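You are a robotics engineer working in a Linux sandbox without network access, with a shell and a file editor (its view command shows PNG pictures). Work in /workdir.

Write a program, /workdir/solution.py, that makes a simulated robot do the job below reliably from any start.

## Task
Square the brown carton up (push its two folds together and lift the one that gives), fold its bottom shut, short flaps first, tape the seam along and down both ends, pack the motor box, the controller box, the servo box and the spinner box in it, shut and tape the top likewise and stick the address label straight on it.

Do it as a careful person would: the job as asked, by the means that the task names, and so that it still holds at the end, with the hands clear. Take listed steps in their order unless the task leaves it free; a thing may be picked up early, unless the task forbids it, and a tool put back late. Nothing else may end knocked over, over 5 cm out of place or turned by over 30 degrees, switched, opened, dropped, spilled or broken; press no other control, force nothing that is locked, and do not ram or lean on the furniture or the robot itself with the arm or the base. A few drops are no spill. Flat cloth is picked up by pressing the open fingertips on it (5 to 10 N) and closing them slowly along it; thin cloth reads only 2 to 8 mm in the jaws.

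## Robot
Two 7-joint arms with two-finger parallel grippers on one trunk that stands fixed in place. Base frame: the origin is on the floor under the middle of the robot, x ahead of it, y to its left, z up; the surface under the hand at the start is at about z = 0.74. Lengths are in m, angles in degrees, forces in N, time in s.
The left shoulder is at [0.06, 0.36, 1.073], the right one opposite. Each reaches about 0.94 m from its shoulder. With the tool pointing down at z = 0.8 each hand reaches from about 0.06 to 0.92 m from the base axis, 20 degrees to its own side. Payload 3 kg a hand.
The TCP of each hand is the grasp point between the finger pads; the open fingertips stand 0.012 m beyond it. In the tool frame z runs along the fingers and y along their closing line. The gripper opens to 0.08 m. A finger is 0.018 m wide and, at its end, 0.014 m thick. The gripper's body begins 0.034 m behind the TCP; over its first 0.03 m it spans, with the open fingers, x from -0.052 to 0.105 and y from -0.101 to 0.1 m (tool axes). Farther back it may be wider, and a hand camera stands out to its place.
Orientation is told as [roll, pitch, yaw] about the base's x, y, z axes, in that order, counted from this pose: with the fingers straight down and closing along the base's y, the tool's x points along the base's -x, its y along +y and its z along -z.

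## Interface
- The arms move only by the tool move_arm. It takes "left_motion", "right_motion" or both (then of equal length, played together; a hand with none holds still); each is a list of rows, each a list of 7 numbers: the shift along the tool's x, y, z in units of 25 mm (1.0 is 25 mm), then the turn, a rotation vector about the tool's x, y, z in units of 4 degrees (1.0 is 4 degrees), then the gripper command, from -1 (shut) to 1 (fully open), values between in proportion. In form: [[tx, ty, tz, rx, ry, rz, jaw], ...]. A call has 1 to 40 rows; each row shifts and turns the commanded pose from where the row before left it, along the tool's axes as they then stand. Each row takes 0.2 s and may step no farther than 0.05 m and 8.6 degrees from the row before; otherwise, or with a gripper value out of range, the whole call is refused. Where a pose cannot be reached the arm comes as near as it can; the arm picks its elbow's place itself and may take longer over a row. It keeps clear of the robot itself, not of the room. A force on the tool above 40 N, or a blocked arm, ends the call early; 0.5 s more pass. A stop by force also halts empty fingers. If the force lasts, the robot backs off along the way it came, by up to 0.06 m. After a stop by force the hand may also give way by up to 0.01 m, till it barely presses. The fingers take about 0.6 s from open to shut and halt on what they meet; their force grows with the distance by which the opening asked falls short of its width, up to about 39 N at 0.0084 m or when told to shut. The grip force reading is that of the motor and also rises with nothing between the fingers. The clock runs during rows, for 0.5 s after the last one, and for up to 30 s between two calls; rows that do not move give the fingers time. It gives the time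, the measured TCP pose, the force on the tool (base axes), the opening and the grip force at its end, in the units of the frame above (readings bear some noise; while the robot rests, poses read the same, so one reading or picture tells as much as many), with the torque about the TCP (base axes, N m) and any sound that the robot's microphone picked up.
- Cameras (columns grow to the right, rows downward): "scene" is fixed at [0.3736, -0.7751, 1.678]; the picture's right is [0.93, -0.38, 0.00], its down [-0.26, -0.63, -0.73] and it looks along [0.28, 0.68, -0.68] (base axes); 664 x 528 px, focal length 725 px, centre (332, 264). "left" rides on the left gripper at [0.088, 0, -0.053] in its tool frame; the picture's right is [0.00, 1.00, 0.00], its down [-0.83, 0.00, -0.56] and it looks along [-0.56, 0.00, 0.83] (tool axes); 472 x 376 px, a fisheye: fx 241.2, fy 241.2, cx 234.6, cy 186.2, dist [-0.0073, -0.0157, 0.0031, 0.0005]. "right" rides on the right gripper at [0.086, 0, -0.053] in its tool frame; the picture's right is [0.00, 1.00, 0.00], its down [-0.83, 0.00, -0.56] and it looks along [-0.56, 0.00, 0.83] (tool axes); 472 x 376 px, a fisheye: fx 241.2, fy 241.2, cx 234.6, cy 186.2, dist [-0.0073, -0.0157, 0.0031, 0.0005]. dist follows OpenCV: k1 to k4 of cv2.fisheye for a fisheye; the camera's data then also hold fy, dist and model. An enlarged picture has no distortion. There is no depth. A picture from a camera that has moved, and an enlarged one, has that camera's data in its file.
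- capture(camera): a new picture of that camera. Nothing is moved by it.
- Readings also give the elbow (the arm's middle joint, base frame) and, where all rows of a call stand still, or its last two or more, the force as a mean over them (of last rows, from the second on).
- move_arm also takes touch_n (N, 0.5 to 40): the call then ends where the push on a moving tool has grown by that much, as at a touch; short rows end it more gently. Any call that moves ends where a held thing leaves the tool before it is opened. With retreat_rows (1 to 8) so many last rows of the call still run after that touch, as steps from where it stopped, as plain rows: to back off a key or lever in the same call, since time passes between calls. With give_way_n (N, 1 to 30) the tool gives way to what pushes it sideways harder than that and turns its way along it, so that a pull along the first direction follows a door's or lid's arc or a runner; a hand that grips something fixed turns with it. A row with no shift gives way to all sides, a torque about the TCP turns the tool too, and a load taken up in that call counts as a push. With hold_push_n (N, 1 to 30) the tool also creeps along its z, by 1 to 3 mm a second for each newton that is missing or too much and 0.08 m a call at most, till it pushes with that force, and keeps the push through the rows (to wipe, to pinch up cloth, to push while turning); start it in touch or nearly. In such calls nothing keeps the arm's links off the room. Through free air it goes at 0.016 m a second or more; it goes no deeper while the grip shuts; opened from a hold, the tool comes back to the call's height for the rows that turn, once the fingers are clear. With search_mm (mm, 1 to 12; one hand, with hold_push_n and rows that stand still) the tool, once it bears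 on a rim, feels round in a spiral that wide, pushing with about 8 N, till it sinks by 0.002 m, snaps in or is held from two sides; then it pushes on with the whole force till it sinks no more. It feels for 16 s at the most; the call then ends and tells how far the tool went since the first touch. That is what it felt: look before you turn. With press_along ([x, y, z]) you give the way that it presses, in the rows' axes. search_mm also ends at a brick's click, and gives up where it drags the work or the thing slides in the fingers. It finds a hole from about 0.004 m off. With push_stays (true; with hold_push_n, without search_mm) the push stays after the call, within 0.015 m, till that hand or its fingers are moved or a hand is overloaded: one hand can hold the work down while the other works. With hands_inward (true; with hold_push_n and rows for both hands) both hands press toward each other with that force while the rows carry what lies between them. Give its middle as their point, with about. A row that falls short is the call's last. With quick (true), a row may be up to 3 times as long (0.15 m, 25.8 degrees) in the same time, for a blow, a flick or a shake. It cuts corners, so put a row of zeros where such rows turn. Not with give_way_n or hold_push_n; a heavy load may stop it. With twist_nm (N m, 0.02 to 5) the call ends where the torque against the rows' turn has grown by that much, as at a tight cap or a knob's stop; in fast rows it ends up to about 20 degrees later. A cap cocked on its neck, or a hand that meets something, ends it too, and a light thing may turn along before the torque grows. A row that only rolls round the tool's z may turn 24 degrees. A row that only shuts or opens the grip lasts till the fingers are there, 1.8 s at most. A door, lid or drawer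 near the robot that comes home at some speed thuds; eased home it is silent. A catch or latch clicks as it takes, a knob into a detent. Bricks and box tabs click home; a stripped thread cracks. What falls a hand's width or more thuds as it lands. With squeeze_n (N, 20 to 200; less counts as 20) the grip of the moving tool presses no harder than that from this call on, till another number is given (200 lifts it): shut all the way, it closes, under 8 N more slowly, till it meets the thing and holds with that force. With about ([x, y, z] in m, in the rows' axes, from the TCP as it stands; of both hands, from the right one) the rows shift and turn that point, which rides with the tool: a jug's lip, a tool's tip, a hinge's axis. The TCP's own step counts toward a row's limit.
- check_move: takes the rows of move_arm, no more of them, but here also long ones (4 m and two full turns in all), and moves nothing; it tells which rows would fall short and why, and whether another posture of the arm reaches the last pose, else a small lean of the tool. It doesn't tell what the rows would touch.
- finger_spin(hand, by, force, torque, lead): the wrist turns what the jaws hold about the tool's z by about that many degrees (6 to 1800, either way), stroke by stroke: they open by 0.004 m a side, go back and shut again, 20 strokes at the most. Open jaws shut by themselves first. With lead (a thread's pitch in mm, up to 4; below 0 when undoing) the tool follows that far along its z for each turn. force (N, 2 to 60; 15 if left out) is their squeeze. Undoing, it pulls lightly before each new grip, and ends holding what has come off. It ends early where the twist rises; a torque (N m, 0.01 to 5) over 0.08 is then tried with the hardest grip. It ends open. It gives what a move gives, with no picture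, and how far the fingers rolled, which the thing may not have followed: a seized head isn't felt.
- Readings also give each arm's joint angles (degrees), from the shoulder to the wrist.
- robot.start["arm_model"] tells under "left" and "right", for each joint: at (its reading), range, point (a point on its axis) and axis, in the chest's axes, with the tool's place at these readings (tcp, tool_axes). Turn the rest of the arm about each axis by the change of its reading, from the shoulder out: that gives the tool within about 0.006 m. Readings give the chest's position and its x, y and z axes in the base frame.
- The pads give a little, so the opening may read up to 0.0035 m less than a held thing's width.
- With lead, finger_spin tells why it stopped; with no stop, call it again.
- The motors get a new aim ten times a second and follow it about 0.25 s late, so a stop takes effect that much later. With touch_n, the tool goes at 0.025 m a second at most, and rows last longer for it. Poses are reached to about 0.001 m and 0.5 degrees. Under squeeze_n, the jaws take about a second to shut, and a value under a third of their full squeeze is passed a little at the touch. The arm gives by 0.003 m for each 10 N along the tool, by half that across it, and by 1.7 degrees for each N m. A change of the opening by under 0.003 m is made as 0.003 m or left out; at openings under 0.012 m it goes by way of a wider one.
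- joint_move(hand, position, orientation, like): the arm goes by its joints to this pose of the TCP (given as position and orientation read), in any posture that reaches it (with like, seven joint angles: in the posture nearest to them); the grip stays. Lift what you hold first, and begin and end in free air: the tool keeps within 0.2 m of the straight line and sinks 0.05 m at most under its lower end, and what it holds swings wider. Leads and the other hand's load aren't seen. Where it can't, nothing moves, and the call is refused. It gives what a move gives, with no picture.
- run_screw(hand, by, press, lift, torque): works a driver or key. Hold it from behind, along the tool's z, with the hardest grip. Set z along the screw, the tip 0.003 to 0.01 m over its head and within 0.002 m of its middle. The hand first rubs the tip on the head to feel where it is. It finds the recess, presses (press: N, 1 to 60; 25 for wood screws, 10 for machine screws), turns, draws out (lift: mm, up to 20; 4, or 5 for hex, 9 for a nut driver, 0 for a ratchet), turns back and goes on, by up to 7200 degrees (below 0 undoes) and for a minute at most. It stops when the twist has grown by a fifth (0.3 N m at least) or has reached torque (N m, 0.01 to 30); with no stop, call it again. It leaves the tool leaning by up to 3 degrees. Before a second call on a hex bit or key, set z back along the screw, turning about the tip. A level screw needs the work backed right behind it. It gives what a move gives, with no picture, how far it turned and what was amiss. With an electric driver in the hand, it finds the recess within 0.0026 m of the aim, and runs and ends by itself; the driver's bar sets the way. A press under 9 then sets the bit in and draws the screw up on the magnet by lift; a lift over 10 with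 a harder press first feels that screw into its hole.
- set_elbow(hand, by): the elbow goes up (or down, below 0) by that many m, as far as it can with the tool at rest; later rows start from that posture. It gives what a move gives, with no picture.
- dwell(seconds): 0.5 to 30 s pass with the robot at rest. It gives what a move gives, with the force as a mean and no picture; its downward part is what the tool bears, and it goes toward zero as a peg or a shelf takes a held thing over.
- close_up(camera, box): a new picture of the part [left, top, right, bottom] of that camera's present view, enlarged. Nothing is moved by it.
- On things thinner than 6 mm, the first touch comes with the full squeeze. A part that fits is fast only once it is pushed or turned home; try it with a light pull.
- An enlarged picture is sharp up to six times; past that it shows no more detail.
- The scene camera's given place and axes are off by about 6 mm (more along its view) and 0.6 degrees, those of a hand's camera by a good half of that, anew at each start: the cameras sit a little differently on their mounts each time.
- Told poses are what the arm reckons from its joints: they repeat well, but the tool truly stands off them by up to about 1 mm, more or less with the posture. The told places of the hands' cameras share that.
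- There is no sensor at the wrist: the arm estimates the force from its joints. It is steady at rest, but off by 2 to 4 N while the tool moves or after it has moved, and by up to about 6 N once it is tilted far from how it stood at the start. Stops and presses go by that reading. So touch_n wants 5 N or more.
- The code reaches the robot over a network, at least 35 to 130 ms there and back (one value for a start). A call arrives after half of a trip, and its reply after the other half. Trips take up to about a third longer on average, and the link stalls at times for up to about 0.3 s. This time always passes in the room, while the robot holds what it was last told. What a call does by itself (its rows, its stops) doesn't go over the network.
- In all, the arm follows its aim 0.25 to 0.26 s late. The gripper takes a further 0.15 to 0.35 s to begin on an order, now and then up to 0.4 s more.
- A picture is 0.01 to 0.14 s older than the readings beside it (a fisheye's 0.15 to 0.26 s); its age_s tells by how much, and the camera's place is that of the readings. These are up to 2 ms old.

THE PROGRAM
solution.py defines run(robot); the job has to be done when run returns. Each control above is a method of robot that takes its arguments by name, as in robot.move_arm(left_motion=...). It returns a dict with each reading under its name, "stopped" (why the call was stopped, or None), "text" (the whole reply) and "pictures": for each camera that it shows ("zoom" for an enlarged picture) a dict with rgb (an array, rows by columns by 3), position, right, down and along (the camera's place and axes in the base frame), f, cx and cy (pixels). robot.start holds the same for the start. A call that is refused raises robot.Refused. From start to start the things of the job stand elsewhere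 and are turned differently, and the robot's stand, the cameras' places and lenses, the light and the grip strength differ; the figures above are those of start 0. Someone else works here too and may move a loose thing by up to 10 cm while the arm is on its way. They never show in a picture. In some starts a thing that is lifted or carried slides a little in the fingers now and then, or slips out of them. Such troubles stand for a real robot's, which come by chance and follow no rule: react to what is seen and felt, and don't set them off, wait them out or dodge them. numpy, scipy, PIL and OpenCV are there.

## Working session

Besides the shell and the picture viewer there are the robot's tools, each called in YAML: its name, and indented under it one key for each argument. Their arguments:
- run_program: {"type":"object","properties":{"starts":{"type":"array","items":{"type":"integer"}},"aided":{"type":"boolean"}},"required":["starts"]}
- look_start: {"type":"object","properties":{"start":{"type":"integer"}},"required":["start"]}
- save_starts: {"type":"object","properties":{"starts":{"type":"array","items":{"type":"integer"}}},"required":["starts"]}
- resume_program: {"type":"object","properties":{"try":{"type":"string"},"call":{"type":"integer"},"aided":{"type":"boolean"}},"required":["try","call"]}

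Start 0 reads:
time_s: 0.0
left_position: [0.5073, 0.2929, 1.0778]
left_orientation: [-0.1, 0.0, 0.1]
left_wrist_force: [0.0, 0.0, 0.0]
left_torque: [0.0, 0.0, 0.0]
left_gripper_width: 0.0799
left_grasp_force: 0.0
left_joint angles: [3.0, -16.7, 5.1, 135.7, 1.8, 60.9, 7.2]
left_elbow: [0.0481, 0.353, 1.3992]
right_position: [0.5904, -0.1305, 1.0527]
right_orientation: [0.0, 0.0, 0.0]
right_wrist_force: [0.0, 0.0, 0.0]
right_torque: [0.0, 0.0, 0.0]
right_gripper_width: 0.0799
right_grasp_force: 0.1
right_joint angles: [18.3, 6.2, 5.3, 113.6, -0.7, 60.3, 23.9]
right_elbow: [0.167, -0.3168, 1.378]
chest position: [0.0, 0.0001, 1.0728]
chest axes: [[1.0, -0.0002, 0.0], [0.0002, 1.0, 0.0], [0.0, 0.0, 1.0]]
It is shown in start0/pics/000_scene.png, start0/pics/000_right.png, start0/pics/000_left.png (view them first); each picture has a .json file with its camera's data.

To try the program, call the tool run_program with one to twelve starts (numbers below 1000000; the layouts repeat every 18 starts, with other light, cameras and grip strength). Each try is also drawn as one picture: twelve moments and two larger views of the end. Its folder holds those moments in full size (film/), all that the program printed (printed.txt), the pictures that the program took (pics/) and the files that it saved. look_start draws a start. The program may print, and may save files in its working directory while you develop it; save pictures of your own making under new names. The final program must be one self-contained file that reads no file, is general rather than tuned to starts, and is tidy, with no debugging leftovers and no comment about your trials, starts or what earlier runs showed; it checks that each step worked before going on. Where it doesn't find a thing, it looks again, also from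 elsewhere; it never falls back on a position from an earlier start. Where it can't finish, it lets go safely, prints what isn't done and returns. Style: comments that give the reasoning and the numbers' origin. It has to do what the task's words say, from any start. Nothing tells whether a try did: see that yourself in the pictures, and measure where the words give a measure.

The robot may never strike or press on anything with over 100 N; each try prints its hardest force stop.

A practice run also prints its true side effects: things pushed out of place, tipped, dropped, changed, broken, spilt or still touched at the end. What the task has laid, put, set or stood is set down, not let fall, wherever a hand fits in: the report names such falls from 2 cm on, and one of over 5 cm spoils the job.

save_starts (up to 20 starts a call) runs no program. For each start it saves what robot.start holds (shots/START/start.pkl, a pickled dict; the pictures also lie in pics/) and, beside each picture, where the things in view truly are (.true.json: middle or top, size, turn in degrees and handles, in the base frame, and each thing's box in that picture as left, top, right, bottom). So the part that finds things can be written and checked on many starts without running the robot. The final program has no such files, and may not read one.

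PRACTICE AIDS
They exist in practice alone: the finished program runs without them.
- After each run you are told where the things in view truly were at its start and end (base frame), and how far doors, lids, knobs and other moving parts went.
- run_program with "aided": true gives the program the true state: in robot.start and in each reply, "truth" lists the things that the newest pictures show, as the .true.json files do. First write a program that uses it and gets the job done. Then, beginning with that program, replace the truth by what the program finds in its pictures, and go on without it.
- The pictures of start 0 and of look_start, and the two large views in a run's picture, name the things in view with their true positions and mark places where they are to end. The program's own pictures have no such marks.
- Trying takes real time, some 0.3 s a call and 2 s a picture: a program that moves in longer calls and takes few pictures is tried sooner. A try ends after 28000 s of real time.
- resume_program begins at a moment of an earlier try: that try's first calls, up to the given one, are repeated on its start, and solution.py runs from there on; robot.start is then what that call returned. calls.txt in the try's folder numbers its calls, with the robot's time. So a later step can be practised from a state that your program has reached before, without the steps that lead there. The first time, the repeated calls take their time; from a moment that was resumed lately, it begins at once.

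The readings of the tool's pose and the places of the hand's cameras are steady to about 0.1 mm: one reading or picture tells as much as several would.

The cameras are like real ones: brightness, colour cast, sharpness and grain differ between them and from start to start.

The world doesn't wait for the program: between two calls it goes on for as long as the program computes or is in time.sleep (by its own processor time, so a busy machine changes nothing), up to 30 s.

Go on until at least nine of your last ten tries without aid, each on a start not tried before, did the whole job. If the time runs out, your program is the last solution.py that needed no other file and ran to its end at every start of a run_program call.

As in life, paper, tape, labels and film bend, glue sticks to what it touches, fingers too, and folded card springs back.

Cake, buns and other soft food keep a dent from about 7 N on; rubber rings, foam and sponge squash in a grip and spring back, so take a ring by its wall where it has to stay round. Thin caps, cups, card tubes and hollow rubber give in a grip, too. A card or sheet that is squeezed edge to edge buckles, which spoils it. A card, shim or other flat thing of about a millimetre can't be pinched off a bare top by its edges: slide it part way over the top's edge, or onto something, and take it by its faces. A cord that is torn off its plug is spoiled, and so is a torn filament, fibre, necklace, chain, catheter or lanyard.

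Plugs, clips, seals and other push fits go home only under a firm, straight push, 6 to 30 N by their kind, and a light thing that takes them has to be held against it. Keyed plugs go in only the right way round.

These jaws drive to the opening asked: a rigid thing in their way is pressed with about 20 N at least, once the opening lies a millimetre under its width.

```bash
cd /workdir; ls -laR . | head -100; nproc; free -g; python3 -V; pip list 2>/dev/null
```

```text
.:
total 16
drwxr-xr-x  4 agent agent 4096 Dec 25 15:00 .
drwxr-xr-x 22 root  root  4096 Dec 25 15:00 ..
drwxr-xr-x  2 agent agent 4096 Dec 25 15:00 pics
drwxr-xr-x  3 agent agent 4096 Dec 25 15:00 start0

./pics:
total 8
drwxr-xr-x 2 agent agent 4096 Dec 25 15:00 .
drwxr-xr-x 4 agent agent 4096 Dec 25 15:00 ..

./start0:
total 12
drwxr-xr-x 3 agent agent 4096 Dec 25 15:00 .
drwxr-xr-x 4 agent agent 4096 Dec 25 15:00 ..
drwxr-xr-x 2 agent agent 4096 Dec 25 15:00 pics

./start0/pics:
total 1064
drwxr-xr-x 2 agent agent   4096 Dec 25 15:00 .
drwxr-xr-x 3 agent agent   4096 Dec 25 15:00 ..
-rw-r--r-- 1 agent agent    273 Jan  1  1970 000_left.json
-rw-r--r-- 1 agent agent 243277 Jan  1  1970 000_left.png
-rw-r--r-- 1 agent agent    273 Jan  1  1970 000_right.json
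-rw-r--r-- 1 agent agent 264699 Jan  1  1970 000_right.png
-rw-r--r-- 1 agent agent    195 Jan  1  1970 000_scene.json
-rw-r--r-- 1 agent agent 553534 Jan  1  1970 000_scene.png
2
               total        used        free      shared  buff/cache   available
Mem:               3           0           3           0           0           3
Swap:              0           0           0
Python 3.13.15
```

View /workdir/start0/pics/000_scene.png

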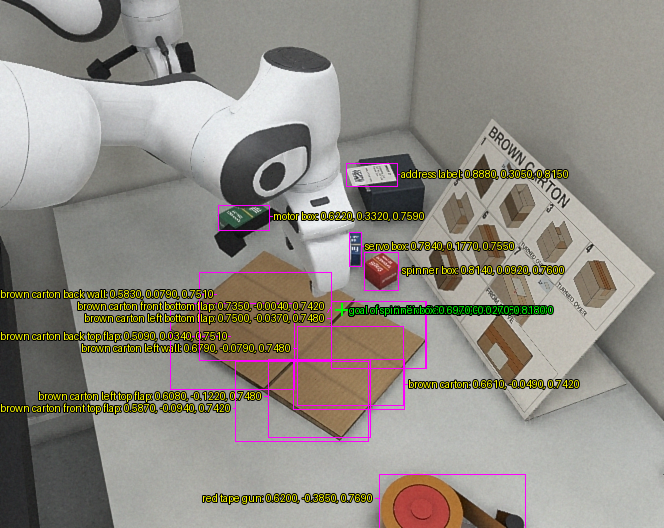

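View /workdir/start0/pics/000_right.png

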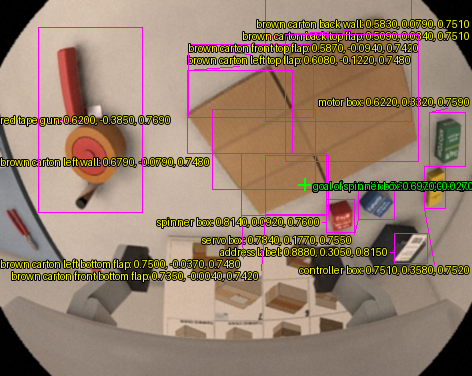

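View /workdir/start0/pics/000_left.png

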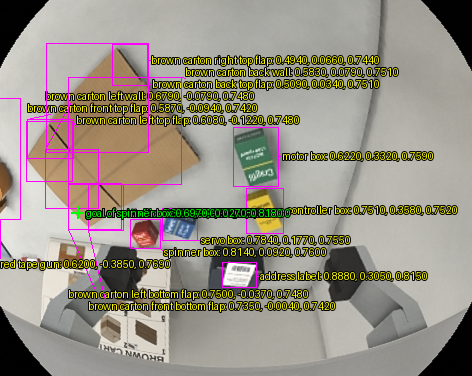

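save_starts:
  starts: [0,1,2,3,4,5,6,7,8,9,10,11,12,13,14,15,16,17]

```text
shots/0: start.pkl, pics/000_scene.true.json, pics/000_right.true.json, pics/000_left.true.json
shots/1: start.pkl, pics/000_scene.true.json, pics/000_right.true.json, pics/000_left.true.json
shots/2: start.pkl, pics/000_scene.true.json, pics/000_right.true.json, pics/000_left.true.json
shots/3: start.pkl, pics/000_scene.true.json, pics/000_right.true.json, pics/000_left.true.json
shots/4: start.pkl, pics/000_scene.true.json, pics/000_right.true.json, pics/000_left.true.json
shots/5: start.pkl, pics/000_scene.true.json, pics/000_right.true.json, pics/000_left.true.json
shots/6: start.pkl, pics/000_scene.true.json, pics/000_right.true.json, pics/000_left.true.json
shots/7: start.pkl, pics/000_scene.true.json, pics/000_right.true.json, pics/000_left.true.json
shots/8: start.pkl, pics/000_scene.true.json, pics/000_right.true.json, pics/000_left.true.json
shots/9: start.pkl, pics/000_scene.true.json, pics/000_right.true.json, pics/000_left.true.json
shots/10: start.pkl, pics/000_scene.true.json, pics/000_right.true.json, pics/000_left.true.json
shots/11: start.pkl, pics/000_scene.true.json, pics/000_right.true.json, pics/000_left.true.json
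shots/12: start.pkl, pics/000_scene.true.json, pics/000_right.true.json, pics/000_left.true.json
shots/13: start.pkl, pics/000_scene.true.json, pics/000_right.true.json, pics/000_left.true.json
shots/14: start.pkl, pics/000_scene.true.json, pics/000_right.true.json, pics/000_left.true.json
shots/15: start.pkl, pics/000_scene.true.json, pics/000_right.true.json, pics/000_left.true.json
shots/16: start.pkl, pics/000_scene.true.json, pics/000_right.true.json, pics/000_left.true.json
shots/17: start.pkl, pics/000_scene.true.json, pics/000_right.true.json, pics/000_left.true.json
```

```bash
cd /workdir; cat start0/pics/*.json; python3 -c "
import numpy, scipy, cv2, PIL; print(numpy.__version__, scipy.__version__, cv2.__version__, PIL.__version__)
try:
    import mujoco; print('mujoco', mujoco.__version__)
except Exception as e: print(e)
try:
    import matplotlib; print('mpl')
except Exception as e: print(e)
"; which gcc g++ cc
```

```text
{"position": [0.4206, 0.2936, 1.1305], "right": [-0.0007, 1.0, -0.0016], "down": [0.8269, 0.0015, 0.5623], "along": [0.5623, -0.001, -0.8269], "f": 241.2, "cx": 234.6, "cy": 186.2, "fy": 241.2, "dist": [-0.0073, -0.0157, 0.0031, 0.0005], "model": "fisheye", "age_s": 0.197}{"position": [0.5039, -0.1308, 1.1058], "right": [0.0005, 1.0, -0.0009], "down": [0.8273, 0.0001, 0.5618], "along": [0.5618, -0.001, -0.8273], "f": 241.2, "cx": 234.6, "cy": 186.2, "fy": 241.2, "dist": [-0.0073, -0.0157, 0.0031, 0.0005], "model": "fisheye", "age_s": 0.168}{"position": [0.3736, -0.7751, 1.678], "right": [0.925, -0.38, 0.0], "down": [-0.2593, -0.6313, -0.7309], "along": [0.2777, 0.6761, -0.6825], "f": 725.3, "cx": 332.0, "cy": 264.0, "age_s": 0.029}2.3.5 1.16.1 4.12.0 12.3.0
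mujoco 3.10.0
No module named 'matplotlib'which: no gcc in (/usr/local/sbin:/usr/local/bin:/usr/sbin:/usr/bin:/sbin:/bin)
which: no g++ in (/usr/local/sbin:/usr/local/bin:/usr/sbin:/usr/bin:/sbin:/bin)
which: no cc in (/usr/local/sbin:/usr/local/bin:/usr/sbin:/usr/bin:/sbin:/bin)
```

```bash
cd /workdir; python3 -c "
import pickle, json
d=pickle.load(open('shots/0/start.pkl','rb'))
for k,v in d.items():
    if k=='pictures':
        for c,p in v.items(): print(c,{a:(b.shape if hasattr(b,'shape') and b.ndim>1 else b) for a,b in p.items()})
    else: print(k,':',v)
"; for c in scene right left; do echo; echo $c; cat shots/0/pics/000_$c.true.json; done; ls shots/0/pics
```

```text
stopped : None
text : time_s: 0.0
left_position: [0.5073, 0.2929, 1.0778]
left_orientation: [-0.1, 0.0, 0.1]
left_wrist_force: [0.0, 0.0, 0.0]
left_torque: [0.0, 0.0, 0.0]
left_gripper_width: 0.0799
left_grasp_force: 0.0
left_joint angles: [3.0, -16.7, 5.1, 135.7, 1.8, 60.9, 7.2]
left_elbow: [0.0481, 0.353, 1.3992]
right_position: [0.5904, -0.1305, 1.0527]
right_orientation: [0.0, 0.0, 0.0]
right_wrist_force: [0.0, 0.0, 0.0]
right_torque: [0.0, 0.0, 0.0]
right_gripper_width: 0.0799
right_grasp_force: 0.1
right_joint angles: [18.3, 6.2, 5.3, 113.6, -0.7, 60.3, 23.9]
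right_elbow: [0.167, -0.3168, 1.378]
chest position: [0.0, 0.0001, 1.0728]
chest axes: [[1.0, -0.0002, 0.0], [0.0002, 1.0, 0.0], [0.0, 0.0, 1.0]]
time_s : 0.0
left_position : [0.5073, 0.2929, 1.0778]
left_orientation : [-0.1, 0.0, 0.1]
left_wrist_force : [0.0, 0.0, 0.0]
left_torque : [0.0, 0.0, 0.0]
left_gripper_width : 0.0799
left_grasp_force : 0.0
left_joint angles : [3.0, -16.7, 5.1, 135.7, 1.8, 60.9, 7.2]
left_elbow : [0.0481, 0.353, 1.3992]
right_position : [0.5904, -0.1305, 1.0527]
right_orientation : [0.0, 0.0, 0.0]
right_wrist_force : [0.0, 0.0, 0.0]
right_torque : [0.0, 0.0, 0.0]
right_gripper_width : 0.0799
right_grasp_force : 0.1
right_joint angles : [18.3, 6.2, 5.3, 113.6, -0.7, 60.3, 23.9]
right_elbow : [0.167, -0.3168, 1.378]
chest position : [0.0, 0.0001, 1.0728]
chest axes : [[1.0, -0.0002, 0.0], [0.0002, 1.0, 0.0], [0.0, 0.0, 1.0]]
scene {'position': array([ 0.3736, -0.7751,  1.678 ]), 'right': array([ 0.925, -0.38 ,  0.   ]), 'down': array([-0.2593, -0.6313, -0.7309]), 'along': array([ 0.2777,  0.6761, -0.6825]), 'f': 725.3, 'cx': 332.0, 'cy': 264.0, 'age_s': 0.029, 'rgb': (528, 664, 3)}
right {'position': array([ 0.5039, -0.1308,  1.1058]), 'right': array([ 5.e-04,  1.e+00, -9.e-04]), 'down': array([8.273e-01, 1.000e-04, 5.618e-01]), 'along': array([ 0.5618, -0.001 , -0.8273]), 'f': 241.2, 'cx': 234.6, 'cy': 186.2, 'fy': 241.2, 'dist': array([-0.0073, -0.0157,  0.0031,  0.0005]), 'model': 'fisheye', 'age_s': 0.168, 'rgb': (376, 472, 3)}
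left {'position': array([0.4206, 0.2936, 1.1305]), 'right': array([-7.0e-04,  1.0e+00, -1.6e-03]), 'down': array([0.8269, 0.0015, 0.5623]), 'along': array([ 0.5623, -0.001 , -0.8269]), 'f': 241.2, 'cx': 234.6, 'cy': 186.2, 'fy': 241.2, 'dist': array([-0.0073, -0.0157,  0.0031,  0.0005]), 'model': 'fisheye', 'age_s': 0.197, 'rgb': (376, 472, 3)}
arm_model : {'left': {'at': [3.02, -16.69, 5.14, 135.7, 1.76, 60.93, 7.17], 'range': [[-164.0, 164.0], [-99.0, 99.0], [-164.0, 164.0], [6.0, 174.0], [-164.0, 164.0], [-33.0, 179.0], [-209.0, 119.0]], 'point': [[0.06, 0.36, 0.0], [0.06, 0.36, 0.0], [-0.0306, 0.3648, 0.3027], [0.0476, 0.3533, 0.3263], [0.4201, 0.3042, 0.2118], [0.4201, 0.3042, 0.2118], [0.5074, 0.2933, 0.1048]], 'axis': [[0.0, 0.0, -1.0], [0.0527, 0.9986, 0.0], [0.2868, -0.0151, -0.9579], [0.1382, 0.9901, 0.0257], [-0.8673, 0.1084, 0.4858], [0.1234, 0.9924, -0.0011], [0.0, 0.0011, 1.0]], 'slides': [False, False, False, False, False, False, False], 'tcp': [0.5074, 0.2931, 0.0048], 'tool_axes': [[-1.0, -0.0014, 0.0], [-0.0014, 1.0, -0.0011], [0.0, -0.0011, -1.0]]}, 'right': {'at': [18.29, 6.16, 5.29, 113.58, -0.65, 60.3, 23.89], 'range': [[-164.0, 164.0], [-99.0, 99.0], [-164.0, 164.0], [6.0, 174.0], [-164.0, 164.0], [-33.0, 179.0], [-209.0, 119.0]], 'point': [[0.06, -0.36, 0.0], [0.06, -0.36, 0.0], [0.0922, -0.3494, 0.3142], [0.1673, -0.3165, 0.3054], [0.5101, -0.1658, 0.1867], [0.5101, -0.1658, 0.1867], [0.5905, -0.1302, 0.0797]], 'axis': [[0.0, 0.0, 1.0], [-0.3139, 0.9495, 0.0], [0.1018, 0.0337, 0.9942], [-0.3996, 0.9166, 0.0099], [0.7942, 0.3516, -0.4956], [-0.4048, 0.9144, 0.0], [-0.0002, -0.0001, -1.0]], 'slides': [False, False, False, False, False, False, False], 'tcp': [0.5905, -0.1302, -0.0203], 'tool_axes': [[-1.0, 0.0002, 0.0002], [0.0002, 1.0, -0.0001], [-0.0002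, -0.0001, -1.0]]}}

scene
{"time_s": 0.0, "things": [{"name": "brown carton", "centre": [0.661, -0.049, 0.742], "size": [0.22, 0.096, 0.004], "yaw": 121.0, "tilt": 0, "foot_top_z": [0.74, 0.743], "box": [293, 359, 404, 409]}, {"name": "motor box", "centre": [0.622, 0.332, 0.759], "size": [0.052, 0.085, 0.038], "yaw": -71.0, "tilt": 0, "foot_top_z": [0.74, 0.778], "box": [218, 205, 269, 230]}, {"name": "brown carton inside", "top": [0.697, -0.027, 0.818], "size": [0.208, 0.138], "yaw": 121.0}, {"name": "controller box", "centre": [0.751, 0.358, 0.752], "size": [0.045, 0.095, 0.024], "yaw": 114.0, "tilt": 0, "foot_top_z": [0.74, 0.764]}, {"name": "servo box", "centre": [0.784, 0.177, 0.755], "size": [0.048, 0.062, 0.03], "yaw": 156.0, "tilt": 0, "foot_top_z": [0.74, 0.77], "box": [349, 232, 361, 266]}, {"name": "spinner box", "centre": [0.814, 0.092, 0.76], "size": [0.044, 0.044, 0.04], "yaw": 107.0, "tilt": 0, "foot_top_z": [0.74, 0.78], "box": [364, 252, 398, 290]}, {"name": "address label", "centre": [0.888, 0.305, 0.815], "size": [0.06, 0.09, 0.0], "yaw": -100.0, "tilt": 0, "foot_top_z": [0.814, 0.816], "box": [346, 163, 397, 186]}, {"name": "brown carton left top flap", "centre": [0.608, -0.122, 0.748], "handles": [[0.583, -0.137, 0.748]], "moves": "turns", "axis": [0.52, -0.86, -0.03], "pivot": [0.641, -0.102, 0.748], "now": 0.0, "shut_open": [90.0, 0.0], "box": [268, 359, 370, 437]}, {"name": "brown carton front top flap", "centre": [0.587, -0.094, 0.742], "handles": [[0.561, -0.109, 0.742]], "moves": "turns", "axis": [-0.52, 0.86, 0.0], "pivot": [0.62, -0.074, 0.742], "now": 0.0, "shut_open": [90.0, 0.0], "box": [235, 361, 368, 441]}, {"name": "brown carton left wall", "centre": [0.679, -0.079, 0.748], "moves": "turns", "axis": [0.86, 0.52, 0.0], "pivot": [0.64, -0.015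, 0.749], "now": 2.0, "shut_open": [90.0, 0.0], "box": [297, 326, 403, 405]}, {"name": "brown carton back top flap", "centre": [0.509, 0.034, 0.751], "handles": [[0.484, 0.019, 0.751]], "moves": "turns", "axis": [0.52, -0.86, 0.0], "pivot": [0.542, 0.054, 0.751], "now": 0.0, "shut_open": [90.0, 0.0], "box": [170, 303, 294, 389]}, {"name": "brown carton left bottom flap", "centre": [0.75, -0.037, 0.748], "handles": [[0.763, -0.001, 0.749]], "moves": "turns", "axis": [-0.52, 0.86, 0.03], "pivot": [0.717, -0.056, 0.748], "now": 0.0, "shut_open": [90.0, 0.0], "box": [331, 301, 425, 368]}, {"name": "brown carton front bottom flap", "centre": [0.735, -0.004, 0.742], "handles": [[0.779, -0.02, 0.742]], "moves": "turns", "axis": [0.52, -0.86, 0.0], "pivot": [0.702, -0.024, 0.742], "now": 0.0, "shut_open": [90.0, 0.0], "box": [331, 301, 426, 368]}, {"name": "brown carton back wall", "centre": [0.583, 0.079, 0.751], "moves": "turns", "axis": [0.86, 0.52, 0.0], "pivot": [0.526, 0.173, 0.749], "now": 178.0, "shut_open": [90.0, 0.0], "box": [199, 272, 331, 360]}, {"name": "brown carton right top flap", "centre": [0.494, 0.066, 0.744], "handles": [[0.469, 0.051, 0.744]], "moves": "turns", "axis": [-0.52, 0.86, 0.03], "pivot": [0.527, 0.086, 0.744], "now": -0.0, "shut_open": [90.0, 0.0]}, {"name": "red tape gun", "centre": [0.62, -0.385, 0.769], "size": [0.307, 0.125, 0.058], "yaw": -1.0, "tilt": 0, "foot_top_z": [0.74, 0.798], "handles": [[0.526, -0.4, 0.769]], "box": [379, 474, 525, 528]}]}
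right
{"time_s": 0.0, "things": [{"name": "brown carton", "centre": [0.661, -0.049, 0.742], "size": [0.22, 0.096, 0.004], "yaw": 121.0, "tilt": 0, "foot_top_z": [0.74, 0.743]}, {"name": "motor box", "centre": [0.622, 0.332, 0.759], "size": [0.052, 0.085, 0.038], "yaw": -71.0, "tilt": 0, "foot_top_z": [0.74, 0.778], "box": [429, 112, 465, 166]}, {"name": "brown carton inside", "top": [0.697, -0.027, 0.818], "size": [0.208, 0.138], "yaw": 121.0}, {"name": "controller box", "centre": [0.751, 0.358, 0.752], "size": [0.045, 0.095, 0.024], "yaw": 114.0, "tilt": 0, "foot_top_z": [0.74, 0.764], "box": [424, 166, 445, 208]}, {"name": "servo box", "centre": [0.784, 0.177, 0.755], "size": [0.048, 0.062, 0.03], "yaw": 156.0, "tilt": 0, "foot_top_z": [0.74, 0.77], "box": [358, 185, 394, 219]}, {"name": "spinner box", "centre": [0.814, 0.092, 0.76], "size": [0.044, 0.044, 0.04], "yaw": 107.0, "tilt": 0, "foot_top_z": [0.74, 0.78], "box": [326, 199, 354, 232]}, {"name": "address label", "centre": [0.888, 0.305, 0.815], "size": [0.06, 0.09, 0.0], "yaw": -100.0, "tilt": 0, "foot_top_z": [0.814, 0.816], "box": [394, 233, 427, 263]}, {"name": "brown carton left top flap", "centre": [0.608, -0.122, 0.748], "handles": [[0.583, -0.137, 0.748]], "moves": "turns", "axis": [0.52, -0.86, -0.03], "pivot": [0.641, -0.102, 0.748], "now": 0.0, "shut_open": [90.0, 0.0], "box": [187, 70, 292, 153]}, {"name": "brown carton front top flap", "centre": [0.587, -0.094, 0.742], "handles": [[0.561, -0.109, 0.742]], "moves": "turns", "axis": [-0.52, 0.86, 0.0], "pivot": [0.62, -0.074, 0.742], "now": 0.0, "shut_open": [90.0, 0.0], "box": [188, 44, 313, 117]}, {"name": "brown carton left wall", "centre": [0.679, -0.079, 0.748], "moves": "turns", "axis": [0.86, 0.52, 0.0], "pivot": [0.64, -0.015, 0.749], "now": 2.0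, "shut_open": [90.0, 0.0], "box": [212, 109, 315, 189]}, {"name": "brown carton back top flap", "centre": [0.509, 0.034, 0.751], "handles": [[0.484, 0.019, 0.751]], "moves": "turns", "axis": [0.52, -0.86, 0.0], "pivot": [0.542, 0.054, 0.751], "now": 0.0, "shut_open": [90.0, 0.0], "box": [265, -6, 411, 121]}, {"name": "brown carton left bottom flap", "centre": [0.75, -0.037, 0.748], "handles": [[0.763, -0.001, 0.749]], "moves": "turns", "axis": [-0.52, 0.86, 0.03], "pivot": [0.717, -0.056, 0.748], "now": 0.0, "shut_open": [90.0, 0.0], "box": [241, 153, 326, 215]}, {"name": "brown carton front bottom flap", "centre": [0.735, -0.004, 0.742], "handles": [[0.779, -0.02, 0.742]], "moves": "turns", "axis": [0.52, -0.86, 0.0], "pivot": [0.702, -0.024, 0.742], "now": 0.0, "shut_open": [90.0, 0.0], "box": [265, 155, 328, 214]}, {"name": "brown carton back wall", "centre": [0.583, 0.079, 0.751], "moves": "turns", "axis": [0.86, 0.52, 0.0], "pivot": [0.526, 0.173, 0.749], "now": 178.0, "shut_open": [90.0, 0.0], "box": [285, 34, 418, 161]}, {"name": "brown carton right top flap", "centre": [0.494, 0.066, 0.744], "handles": [[0.469, 0.051, 0.744]], "moves": "turns", "axis": [-0.52, 0.86, 0.03], "pivot": [0.527, 0.086, 0.744], "now": -0.0, "shut_open": [90.0, 0.0]}, {"name": "red tape gun", "centre": [0.62, -0.385, 0.769], "size": [0.307, 0.125, 0.058], "yaw": -1.0, "tilt": 0, "foot_top_z": [0.74, 0.798], "handles": [[0.526, -0.4, 0.769]], "box": [38, 27, 142, 212]}]}
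left
{"time_s": 0.0, "things": [{"name": "brown carton", "centre": [0.661, -0.049, 0.742], "size": [0.22, 0.096, 0.004], "yaw": 121.0, "tilt": 0, "foot_top_z": [0.74, 0.743]}, {"name": "motor box", "centre": [0.622, 0.332, 0.759], "size": [0.052, 0.085, 0.038], "yaw": -71.0, "tilt": 0, "foot_top_z": [0.74, 0.778], "box": [233, 127, 278, 186]}, {"name": "brown carton inside", "top": [0.697, -0.027, 0.818], "size": [0.208, 0.138], "yaw": 121.0}, {"name": "controller box", "centre": [0.751, 0.358, 0.752], "size": [0.045, 0.095, 0.024], "yaw": 114.0, "tilt": 0, "foot_top_z": [0.74, 0.764], "box": [246, 188, 283, 233]}, {"name": "servo box", "centre": [0.784, 0.177, 0.755], "size": [0.048, 0.062, 0.03], "yaw": 156.0, "tilt": 0, "foot_top_z": [0.74, 0.77], "box": [162, 208, 197, 240]}, {"name": "spinner box", "centre": [0.814, 0.092, 0.76], "size": [0.044, 0.044, 0.04], "yaw": 107.0, "tilt": 0, "foot_top_z": [0.74, 0.78], "box": [130, 219, 160, 248]}, {"name": "address label", "centre": [0.888, 0.305, 0.815], "size": [0.06, 0.09, 0.0], "yaw": -100.0, "tilt": 0, "foot_top_z": [0.814, 0.816], "box": [222, 262, 256, 287]}, {"name": "brown carton left top flap", "centre": [0.608, -0.122, 0.748], "handles": [[0.583, -0.137, 0.748]], "moves": "turns", "axis": [0.52, -0.86, -0.03], "pivot": [0.641, -0.102, 0.748], "now": 0.0, "shut_open": [90.0, 0.0], "box": [26, 121, 72, 181]}, {"name": "brown carton front top flap", "centre": [0.587, -0.094, 0.742], "handles": [[0.561, -0.109, 0.742]], "moves": "turns", "axis": [-0.52, 0.86, 0.0], "pivot": [0.62, -0.074, 0.742], "now": 0.0, "shut_open": [90.0, 0.0], "box": [27, 119, 73, 158]}, {"name": "brown carton left wall", "centre": [0.679, -0.079, 0.748], "moves": "turns", "axis": [0.86, 0.52, 0.0], "pivot": [0.64, -0.015, 0.749], "now": 2.0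, "shut_open": [90.0, 0.0], "box": [45, 149, 98, 208]}, {"name": "brown carton back top flap", "centre": [0.509, 0.034, 0.751], "handles": [[0.484, 0.019, 0.751]], "moves": "turns", "axis": [0.52, -0.86, 0.0], "pivot": [0.542, 0.054, 0.751], "now": 0.0, "shut_open": [90.0, 0.0], "box": [46, 43, 148, 152]}, {"name": "brown carton left bottom flap", "centre": [0.75, -0.037, 0.748], "handles": [[0.763, -0.001, 0.749]], "moves": "turns", "axis": [-0.52, 0.86, 0.03], "pivot": [0.717, -0.056, 0.748], "now": 0.0, "shut_open": [90.0, 0.0], "box": [68, 183, 121, 229]}, {"name": "brown carton front bottom flap", "centre": [0.735, -0.004, 0.742], "handles": [[0.779, -0.02, 0.742]], "moves": "turns", "axis": [0.52, -0.86, 0.0], "pivot": [0.702, -0.024, 0.742], "now": 0.0, "shut_open": [90.0, 0.0], "box": [88, 184, 123, 230]}, {"name": "brown carton back wall", "centre": [0.583, 0.079, 0.751], "moves": "turns", "axis": [0.86, 0.52, 0.0], "pivot": [0.526, 0.173, 0.749], "now": 178.0, "shut_open": [90.0, 0.0], "box": [68, 77, 181, 184]}, {"name": "brown carton right top flap", "centre": [0.494, 0.066, 0.744], "handles": [[0.469, 0.051, 0.744]], "moves": "turns", "axis": [-0.52, 0.86, 0.03], "pivot": [0.527, 0.086, 0.744], "now": -0.0, "shut_open": [90.0, 0.0], "box": [112, 44, 147, 85]}, {"name": "red tape gun", "centre": [0.62, -0.385, 0.769], "size": [0.307, 0.125, 0.058], "yaw": -1.0, "tilt": 0, "foot_top_z": [0.74, 0.798], "handles": [[0.526, -0.4, 0.769]], "box": [-31, 98, 20, 219]}]}000_left.json
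000_left.png
000_left.true.json
000_right.json
000_right.png
000_right.true.json
000_scene.json
000_scene.png
000_scene.true.json
```

look_start:
  start: 1

```text
time_s: 0.0
left_position: [0.5208, 0.3616, 0.9782]
left_orientation: [0.0, 0.0, 0.0]
left_wrist_force: [0.0, 0.0, 0.0]
left_torque: [0.0, 0.0, 0.0]
left_gripper_width: 0.08
left_grasp_force: 0.1
left_joint angles: [-0.5, -7.3, 0.3, 142.0, 0.0, 45.3, -0.3]
left_elbow: [0.1019, 0.3599, 1.3969]
right_position: [0.5846, -0.1133, 1.0132]
right_orientation: [0.0, 0.0, 0.0]
right_wrist_force: [0.0, 0.0, 0.0]
right_torque: [0.0, 0.0, 0.0]
right_gripper_width: 0.08
right_grasp_force: 0.1
right_joint angles: [19.4, 8.9, 6.0, 116.1, -1.1, 55.1, 26.0]
right_elbow: [0.179, -0.309, 1.373]
chest position: [0.0001, 0.0001, 1.073]
chest axes: [[1.0, -0.0002, 0.0], [0.0002, 1.0, 0.0], [0.0, 0.0, 1.0]]
pictures: runs/002_start1/pics/000_scene.png, runs/002_start1/pics/000_right.png, runs/002_start1/pics/000_left.png
```

```bash
cd /workdir; mkdir -p v; cat > mont.py <<'E'
import sys, cv2, numpy as np
def mont(files, out, cols=3, scale=1.0, labels=None):
    ims=[cv2.imread(f) if isinstance(f,str) else f for f in files]
    h=max(i.shape[0] for i in ims); w=max(i.shape[1] for i in ims)
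    rows=(len(ims)+cols-1)//cols
    M=np.zeros((rows*h,cols*w,3),np.uint8)
    for k,i in enumerate(ims):
        r,c=divmod(k,cols); M[r*h:r*h+i.shape[0],c*w:c*w+i.shape[1]]=i
        lab=labels[k] if labels else (files[k].split('/')[-1] if isinstance(files[k],str) else str(k))
        cv2.putText(M,lab,(c*w+4,r*h+16),0,0.5,(0,255,255),1)
    if scale!=1: M=cv2.resize(M,None,fx=scale,fy=scale,interpolation=cv2.INTER_AREA if scale<1 else cv2.INTER_CUBIC)
    cv2.imwrite(out,M)
if __name__=='__main__':
    mont(sys.argv[4:],sys.argv[1],int(sys.argv[2]),float(sys.argv[3]))
E
python3 -c "
from mont import mont
mont([f'shots/{i}/pics/000_scene.png' for i in range(9)],'v/a.png',3,1,[str(i) for i in range(9)])
mont([f'shots/{i}/pics/000_scene.png' for i in range(9,18)],'v/b.png',3,1,[str(i) for i in range(9,18)])
"
python3 - <<'E'
import json
for i in range(18):
    T={}
    for c in ('scene','left','right'):
        for t in json.load(open(f'/workdir/shots/{i}/pics/000_{c}.true.json'))['things']: T[t['name']]=t
    print('---',i, json.load(open(f'/workdir/shots/{i}/pics/000_scene.json'))['position'])
    for n,t in T.items():
        if 'flap' in n: continue
        if 'wall' in n: print('   ',n,t['centre'],t['pivot'],t['now']); continue
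        print('   ',n,t.get('centre',t.get('top')),t.get('size'),t.get('yaw'),t.get('handles',''))
E
```

```text
--- 0 [0.3736, -0.7751, 1.678]
    brown carton [0.661, -0.049, 0.742] [0.22, 0.096, 0.004] 121.0 
    motor box [0.622, 0.332, 0.759] [0.052, 0.085, 0.038] -71.0 
    brown carton inside [0.697, -0.027, 0.818] [0.208, 0.138] 121.0 
    controller box [0.751, 0.358, 0.752] [0.045, 0.095, 0.024] 114.0 
    servo box [0.784, 0.177, 0.755] [0.048, 0.062, 0.03] 156.0 
    spinner box [0.814, 0.092, 0.76] [0.044, 0.044, 0.04] 107.0 
    address label [0.888, 0.305, 0.815] [0.06, 0.09, 0.0] -100.0 
    brown carton left wall [0.679, -0.079, 0.748] [0.64, -0.015, 0.749] 2.0
    brown carton back wall [0.583, 0.079, 0.751] [0.526, 0.173, 0.749] 178.0
    red tape gun [0.62, -0.385, 0.769] [0.307, 0.125, 0.058] -1.0 [[0.526, -0.4, 0.769]]
--- 1 [0.189, -0.7311, 1.7282]
    brown carton [0.453, 0.005, 0.742] [0.22, 0.096, 0.004] 142.0 
    motor box [0.493, 0.244, 0.759] [0.052, 0.085, 0.038] 53.0 
    brown carton inside [0.479, 0.038, 0.818] [0.208, 0.138] 142.0 
    controller box [0.606, 0.38, 0.752] [0.045, 0.095, 0.024] -117.0 
    servo box [0.684, 0.104, 0.755] [0.048, 0.062, 0.03] 122.0 
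    spinner box [0.748, 0.284, 0.76] [0.044, 0.044, 0.04] 115.0 
    address label [0.867, 0.295, 0.815] [0.06, 0.09, 0.0] -59.0 
    brown carton left wall [0.481, -0.017, 0.748] [0.422, 0.029, 0.749] 2.0
    leaflet [0.918, -0.047, 0.873] [0.42, 0.193, 0.265] -92.0 
    brown carton back wall [0.336, 0.097, 0.751] [0.249, 0.165, 0.749] 178.0
    red tape gun [0.622, -0.437, 0.769] [0.307, 0.125, 0.058] -12.0 [[0.527, -0.436, 0.769]]
--- 2 [0.346, -0.5467, 1.4321]
    motor box [0.718, 0.281, 0.759] [0.052, 0.085, 0.038] 69.0 
    brown carton inside [0.587, 0.1, 0.818] [0.208, 0.138] -155.0 
    controller box [0.512, 0.359, 0.752] [0.045, 0.095, 0.024] -147.0 
    servo box [0.736, 0.4, 0.755] [0.048, 0.062, 0.03] -24.0 
    spinner box [0.604, 0.267, 0.76] [0.044, 0.044, 0.04] -110.0 
    address label [0.864, 0.293, 0.815] [0.06, 0.09, 0.0] -97.0 
    brown carton left wall [0.637, 0.077, 0.748] [0.569, 0.045, 0.749] 2.0
    brown carton back wall [0.47, -0.002, 0.751] [0.37, -0.05, 0.749] 178.0
    brown carton right wall [0.438, -0.018, 0.744] [0.506, 0.015, 0.743] 2.0
--- 3 [0.3126, -0.5788, 1.4027]
    motor box [0.65, 0.242, 0.759] [0.052, 0.085, 0.038] -59.0 
    brown carton inside [0.594, 0.047, 0.818] [0.208, 0.138] -119.0 
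    controller box [0.481, 0.228, 0.752] [0.045, 0.095, 0.024] 159.0 
    servo box [0.716, 0.462, 0.755] [0.048, 0.062, 0.03] -64.0 
    spinner box [0.671, 0.333, 0.76] [0.044, 0.044, 0.04] 46.0 
    address label [0.84, 0.385, 0.815] [0.06, 0.09, 0.0] -94.0 
    brown carton back wall [0.559, -0.105, 0.751] [0.507, -0.201, 0.749] 178.0
    brown carton right wall [0.542, -0.136, 0.744] [0.578, -0.07, 0.743] 2.0
    brown carton left wall [0.648, 0.058, 0.748] [0.612, -0.008, 0.749] 2.0
--- 4 [0.491, -0.6465, 1.4024]
    motor box [0.642, 0.247, 0.759] [0.052, 0.085, 0.038] -56.0 
    brown carton inside [0.567, 0.052, 0.818] [0.208, 0.138] -116.0 
    controller box [0.504, 0.298, 0.752] [0.045, 0.095, 0.024] -170.0 
    servo box [0.77, 0.236, 0.755] [0.048, 0.062, 0.03] -74.0 
    spinner box [0.677, 0.378, 0.76] [0.044, 0.044, 0.04] 49.0 
    address label [0.945, 0.222, 0.815] [0.06, 0.09, 0.0] -80.0 
    brown carton back wall [0.539, -0.101, 0.751] [0.491, -0.2, 0.749] 178.0
    brown carton right wall [0.524, -0.133, 0.744] [0.557, -0.066, 0.743] 2.0
    brown carton left wall [0.621, 0.065, 0.748] [0.588, -0.003, 0.749] 2.0
--- 5 [-0.0269, -1.0582, 1.9212]
    brown carton [0.598, -0.01, 0.742] [0.22, 0.096, 0.004] -94.0 
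    motor box [0.652, 0.223, 0.759] [0.052, 0.085, 0.038] -98.0 
    brown carton inside [0.556, -0.007, 0.818] [0.208, 0.138] -94.0 
    controller box [0.585, 0.351, 0.752] [0.045, 0.095, 0.024] 89.0 
    servo box [0.74, 0.32, 0.755] [0.048, 0.062, 0.03] -107.0 
    spinner box [0.901, 0.407, 0.76] [0.044, 0.044, 0.04] -39.0 
    address label [0.865, 0.241, 0.815] [0.06, 0.09, 0.0] -90.0 
    brown carton back wall [0.586, -0.16, 0.751] [0.578, -0.269, 0.749] 178.0
    brown carton right wall [0.584, -0.195, 0.744] [0.589, -0.12, 0.743] 2.0
    brown carton left wall [0.6, 0.025, 0.748] [0.595, -0.05, 0.749] 2.0
--- 6 [0.3, -0.5753, 1.8747]
    motor box [0.636, 0.189, 0.759] [0.052, 0.085, 0.038] 162.0 
    brown carton inside [0.687, -0.015, 0.818] [0.208, 0.138] -151.0 
    controller box [0.635, 0.364, 0.752] [0.045, 0.095, 0.024] 169.0 
    servo box [0.807, 0.161, 0.755] [0.048, 0.062, 0.03] -153.0 
    spinner box [0.72, 0.227, 0.76] [0.044, 0.044, 0.04] 134.0 
    address label [0.867, 0.337, 0.815] [0.06, 0.09, 0.0] -109.0 
    brown carton back wall [0.575, -0.124, 0.751] [0.479, -0.177, 0.749] 178.0
    brown carton right wall [0.544, -0.141, 0.744] [0.61, -0.105, 0.743] 2.0
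    brown carton left wall [0.738, -0.035, 0.748] [0.672, -0.071, 0.749] 2.0
--- 7 [0.3436, 0.2576, 2.0886]
    motor box [0.69, 0.205, 0.759] [0.052, 0.085, 0.038] -90.0 
    brown carton inside [0.62, 0.046, 0.818] [0.208, 0.138] -170.0 
    controller box [0.503, 0.197, 0.752] [0.045, 0.095, 0.024] -101.0 
    servo box [0.79, 0.185, 0.755] [0.048, 0.062, 0.03] -85.0 
    spinner box [0.775, 0.323, 0.76] [0.044, 0.044, 0.04] 117.0 
    address label [0.881, 0.315, 0.815] [0.06, 0.09, 0.0] -71.0 
    brown carton left wall [0.662, 0.011, 0.748] [0.588, -0.002, 0.749] 2.0
    brown carton back wall [0.48, -0.022, 0.751] [0.372, -0.042, 0.749] 178.0
    red tape gun [0.749, -0.397, 0.769] [0.307, 0.125, 0.058] 3.0 [[0.656, -0.42, 0.769]]
    leaflet [0.983, 0.01, 0.873] [0.42, 0.193, 0.265] -92.0 
--- 8 [0.2716, -0.5601, 1.375]
    brown carton [0.654, 0.02, 0.742] [0.22, 0.096, 0.004] -85.0 
    motor box [0.651, 0.214, 0.759] [0.052, 0.085, 0.038] -144.0 
    brown carton inside [0.612, 0.017, 0.818] [0.208, 0.138] -85.0 
    controller box [0.634, 0.334, 0.752] [0.045, 0.095, 0.024] 117.0 
    servo box [0.609, 0.429, 0.755] [0.048, 0.062, 0.03] 112.0 
    spinner box [0.778, 0.22, 0.76] [0.044, 0.044, 0.04] 163.0 
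    address label [0.782, 0.378, 0.815] [0.06, 0.09, 0.0] -103.0 
    brown carton back wall [0.666, -0.129, 0.751] [0.675, -0.239, 0.749] 178.0
    brown carton left wall [0.651, 0.055, 0.748] [0.657, -0.019, 0.749] 2.0
    red tape gun [0.6, -0.31, 0.769] [0.307, 0.125, 0.058] -2.0 [[0.506, -0.323, 0.769]]
--- 9 [0.3776, -0.5265, 1.4037]
    brown carton [0.629, 0.024, 0.742] [0.22, 0.096, 0.004] -92.0 
    motor box [0.817, 0.448, 0.759] [0.052, 0.085, 0.038] 75.0 
    brown carton inside [0.587, 0.026, 0.818] [0.208, 0.138] -92.0 
    controller box [0.644, 0.224, 0.752] [0.045, 0.095, 0.024] -69.0 
    servo box [0.678, 0.417, 0.755] [0.048, 0.062, 0.03] -117.0 
    spinner box [0.756, 0.274, 0.76] [0.044, 0.044, 0.04] 7.0 
    address label [0.906, 0.37, 0.815] [0.06, 0.09, 0.0] -89.0 
    brown carton back wall [0.623, -0.126, 0.751] [0.619, -0.235, 0.749] 178.0
    brown carton right wall [0.621, -0.161, 0.744] [0.624, -0.086, 0.743] 2.0
    brown carton left wall [0.63, 0.059, 0.748] [0.627, -0.016, 0.749] 2.0
--- 10 [0.4196, -0.6285, 1.3993]
    motor box [0.611, 0.221, 0.759] [0.052, 0.085, 0.038] -107.0 
    brown carton inside [0.636, 0.031, 0.818] [0.208, 0.138] -176.0 
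    controller box [0.599, 0.335, 0.752] [0.045, 0.095, 0.024] 40.0 
    servo box [0.8, 0.154, 0.755] [0.048, 0.062, 0.03] -154.0 
    spinner box [0.782, 0.277, 0.76] [0.044, 0.044, 0.04] 1.0 
    address label [0.86, 0.276, 0.815] [0.06, 0.09, 0.0] -88.0 
    red tape gun [0.63, -0.302, 0.769] [0.307, 0.125, 0.058] -2.0 [[0.536, -0.316, 0.769]]
    brown carton left wall [0.674, -0.009, 0.748] [0.599, -0.014, 0.749] 2.0
    brown carton back wall [0.49, -0.022, 0.751] [0.38, -0.03, 0.749] 178.0
    leaflet [0.943, -0.129, 0.873] [0.42, 0.193, 0.265] -90.0 
--- 11 [0.3329, -0.8144, 1.5853]
    motor box [0.53, 0.236, 0.759] [0.052, 0.085, 0.038] 115.0 
    brown carton inside [0.578, 0.082, 0.818] [0.208, 0.138] -172.0 
    controller box [0.528, 0.364, 0.752] [0.045, 0.095, 0.024] -59.0 
    servo box [0.559, 0.462, 0.755] [0.048, 0.062, 0.03] 148.0 
    spinner box [0.732, 0.277, 0.76] [0.044, 0.044, 0.04] 156.0 
    address label [0.863, 0.28, 0.815] [0.06, 0.09, 0.0] -86.0 
    brown carton left wall [0.618, 0.045, 0.748] [0.543, 0.035, 0.749] 2.0
    leaflet [0.936, -0.009, 0.873] [0.42, 0.193, 0.265] -92.0 
    brown carton back wall [0.434, 0.021, 0.751] [0.325, 0.006, 0.749] 178.0
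--- 12 [0.3598, -0.5517, 1.4938]
    brown carton [0.555, -0.025, 0.742] [0.22, 0.096, 0.004] -111.0 
    motor box [0.578, 0.208, 0.759] [0.052, 0.085, 0.038] -134.0 
    brown carton inside [0.516, -0.01, 0.818] [0.208, 0.138] -111.0 
    controller box [0.512, 0.376, 0.752] [0.045, 0.095, 0.024] 104.0 
    servo box [0.688, 0.221, 0.755] [0.048, 0.062, 0.03] 179.0 
    spinner box [0.673, 0.346, 0.76] [0.044, 0.044, 0.04] -2.0 
    address label [0.895, 0.254, 0.815] [0.06, 0.09, 0.0] -74.0 
    brown carton back wall [0.503, -0.165, 0.751] [0.464, -0.268, 0.749] 178.0
    brown carton left wall [0.568, 0.008, 0.748] [0.541, -0.062, 0.749] 2.0
    brown carton right wall [0.49, -0.199, 0.744] [0.517, -0.128, 0.743] 2.0
--- 13 [0.1776, -1.1722, 1.9441]
    brown carton [0.707, -0.029, 0.742] [0.22, 0.096, 0.004] -98.0 
    motor box [0.718, 0.164, 0.759] [0.052, 0.085, 0.038] -77.0 
    brown carton inside [0.666, -0.023, 0.818] [0.208, 0.138] -98.0 
    controller box [0.767, 0.252, 0.752] [0.045, 0.095, 0.024] 82.0 
    servo box [0.524, 0.128, 0.755] [0.048, 0.062, 0.03] -22.0 
    spinner box [0.565, 0.222, 0.76] [0.044, 0.044, 0.04] 37.0 
    address label [0.919, 0.304, 0.815] [0.06, 0.09, 0.0] -96.0 
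    brown carton back wall [0.686, -0.177, 0.751] [0.67, -0.286, 0.749] 178.0
    brown carton right wall [0.681, -0.212, 0.744] [0.692, -0.138, 0.743] 2.0
    brown carton left wall [0.712, 0.006, 0.748] [0.702, -0.068, 0.749] 2.0
--- 14 [0.305, 0.2096, 1.7318]
    brown carton [0.672, 0.077, 0.742] [0.22, 0.096, 0.004] -86.0 
    motor box [0.55, 0.272, 0.759] [0.052, 0.085, 0.038] 37.0 
    brown carton inside [0.63, 0.074, 0.818] [0.208, 0.138] -86.0 
    controller box [0.723, 0.495, 0.752] [0.045, 0.095, 0.024] 178.0 
    servo box [0.719, 0.271, 0.755] [0.048, 0.062, 0.03] -77.0 
    spinner box [0.611, 0.389, 0.76] [0.044, 0.044, 0.04] 150.0 
    address label [0.822, 0.368, 0.815] [0.06, 0.09, 0.0] -100.0 
    brown carton back wall [0.682, -0.072, 0.751] [0.69, -0.182, 0.749] 178.0
    red tape gun [0.738, -0.27, 0.769] [0.307, 0.125, 0.058] 0.0 [[0.644, -0.287, 0.769]]
    brown carton left wall [0.669, 0.112, 0.748] [0.675, 0.037, 0.749] 2.0
    leaflet [0.907, 0.061, 0.873] [0.42, 0.193, 0.265] -89.0 
--- 15 [0.3112, 0.045, 1.7164]
    brown carton [0.557, -0.014, 0.742] [0.22, 0.096, 0.004] -97.0 
    motor box [0.553, 0.176, 0.759] [0.052, 0.085, 0.038] 133.0 
    brown carton inside [0.515, -0.009, 0.818] [0.208, 0.138] -97.0 
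    controller box [0.615, 0.366, 0.752] [0.045, 0.095, 0.024] 172.0 
    servo box [0.74, 0.17, 0.755] [0.048, 0.062, 0.03] 126.0 
    spinner box [0.753, 0.278, 0.76] [0.044, 0.044, 0.04] 90.0 
    address label [0.868, 0.314, 0.815] [0.06, 0.09, 0.0] -92.0 
    brown carton back wall [0.538, -0.163, 0.751] [0.524, -0.272, 0.749] 178.0
    brown carton left wall [0.561, 0.021, 0.748] [0.552, -0.054, 0.749] 2.0
    red tape gun [0.641, -0.413, 0.769] [0.307, 0.125, 0.058] 35.0 [[0.575, -0.481, 0.769]]
--- 16 [0.443, -0.4098, 1.6092]
    brown carton [0.699, -0.028, 0.742] [0.22, 0.096, 0.004] -81.0 
    motor box [0.685, 0.172, 0.759] [0.052, 0.085, 0.038] -168.0 
    brown carton inside [0.658, -0.035, 0.818] [0.208, 0.138] -81.0 
    controller box [0.633, 0.344, 0.752] [0.045, 0.095, 0.024] -90.0 
    servo box [0.788, 0.208, 0.755] [0.048, 0.062, 0.03] -105.0 
    spinner box [0.863, 0.402, 0.76] [0.044, 0.044, 0.04] 163.0 
    address label [0.934, 0.237, 0.815] [0.06, 0.09, 0.0] -65.0 
    brown carton back wall [0.724, -0.176, 0.751] [0.742, -0.284, 0.749] 178.0
    brown carton left wall [0.694, 0.007, 0.748] [0.706, -0.067, 0.749] 2.0
--- 17 [0.1504, -0.8645, 1.5633]
    brown carton [0.593, 0.048, 0.742] [0.22, 0.096, 0.004] -72.0 
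    motor box [0.538, 0.244, 0.759] [0.052, 0.085, 0.038] -178.0 
    brown carton inside [0.553, 0.035, 0.818] [0.208, 0.138] -72.0 
    controller box [0.748, 0.262, 0.752] [0.045, 0.095, 0.024] 102.0 
    servo box [0.483, 0.365, 0.755] [0.048, 0.062, 0.03] 113.0 
    spinner box [0.701, 0.409, 0.76] [0.044, 0.044, 0.04] 132.0 
    address label [0.87, 0.296, 0.815] [0.06, 0.09, 0.0] -60.0 
    brown carton back wall [0.64, -0.094, 0.751] [0.674, -0.199, 0.749] 178.0
    brown carton left wall [0.582, 0.081, 0.748] [0.605, 0.01, 0.749] 2.0
    brown carton right wall [0.651, -0.128, 0.744] [0.627, -0.056, 0.743] 2.0
```

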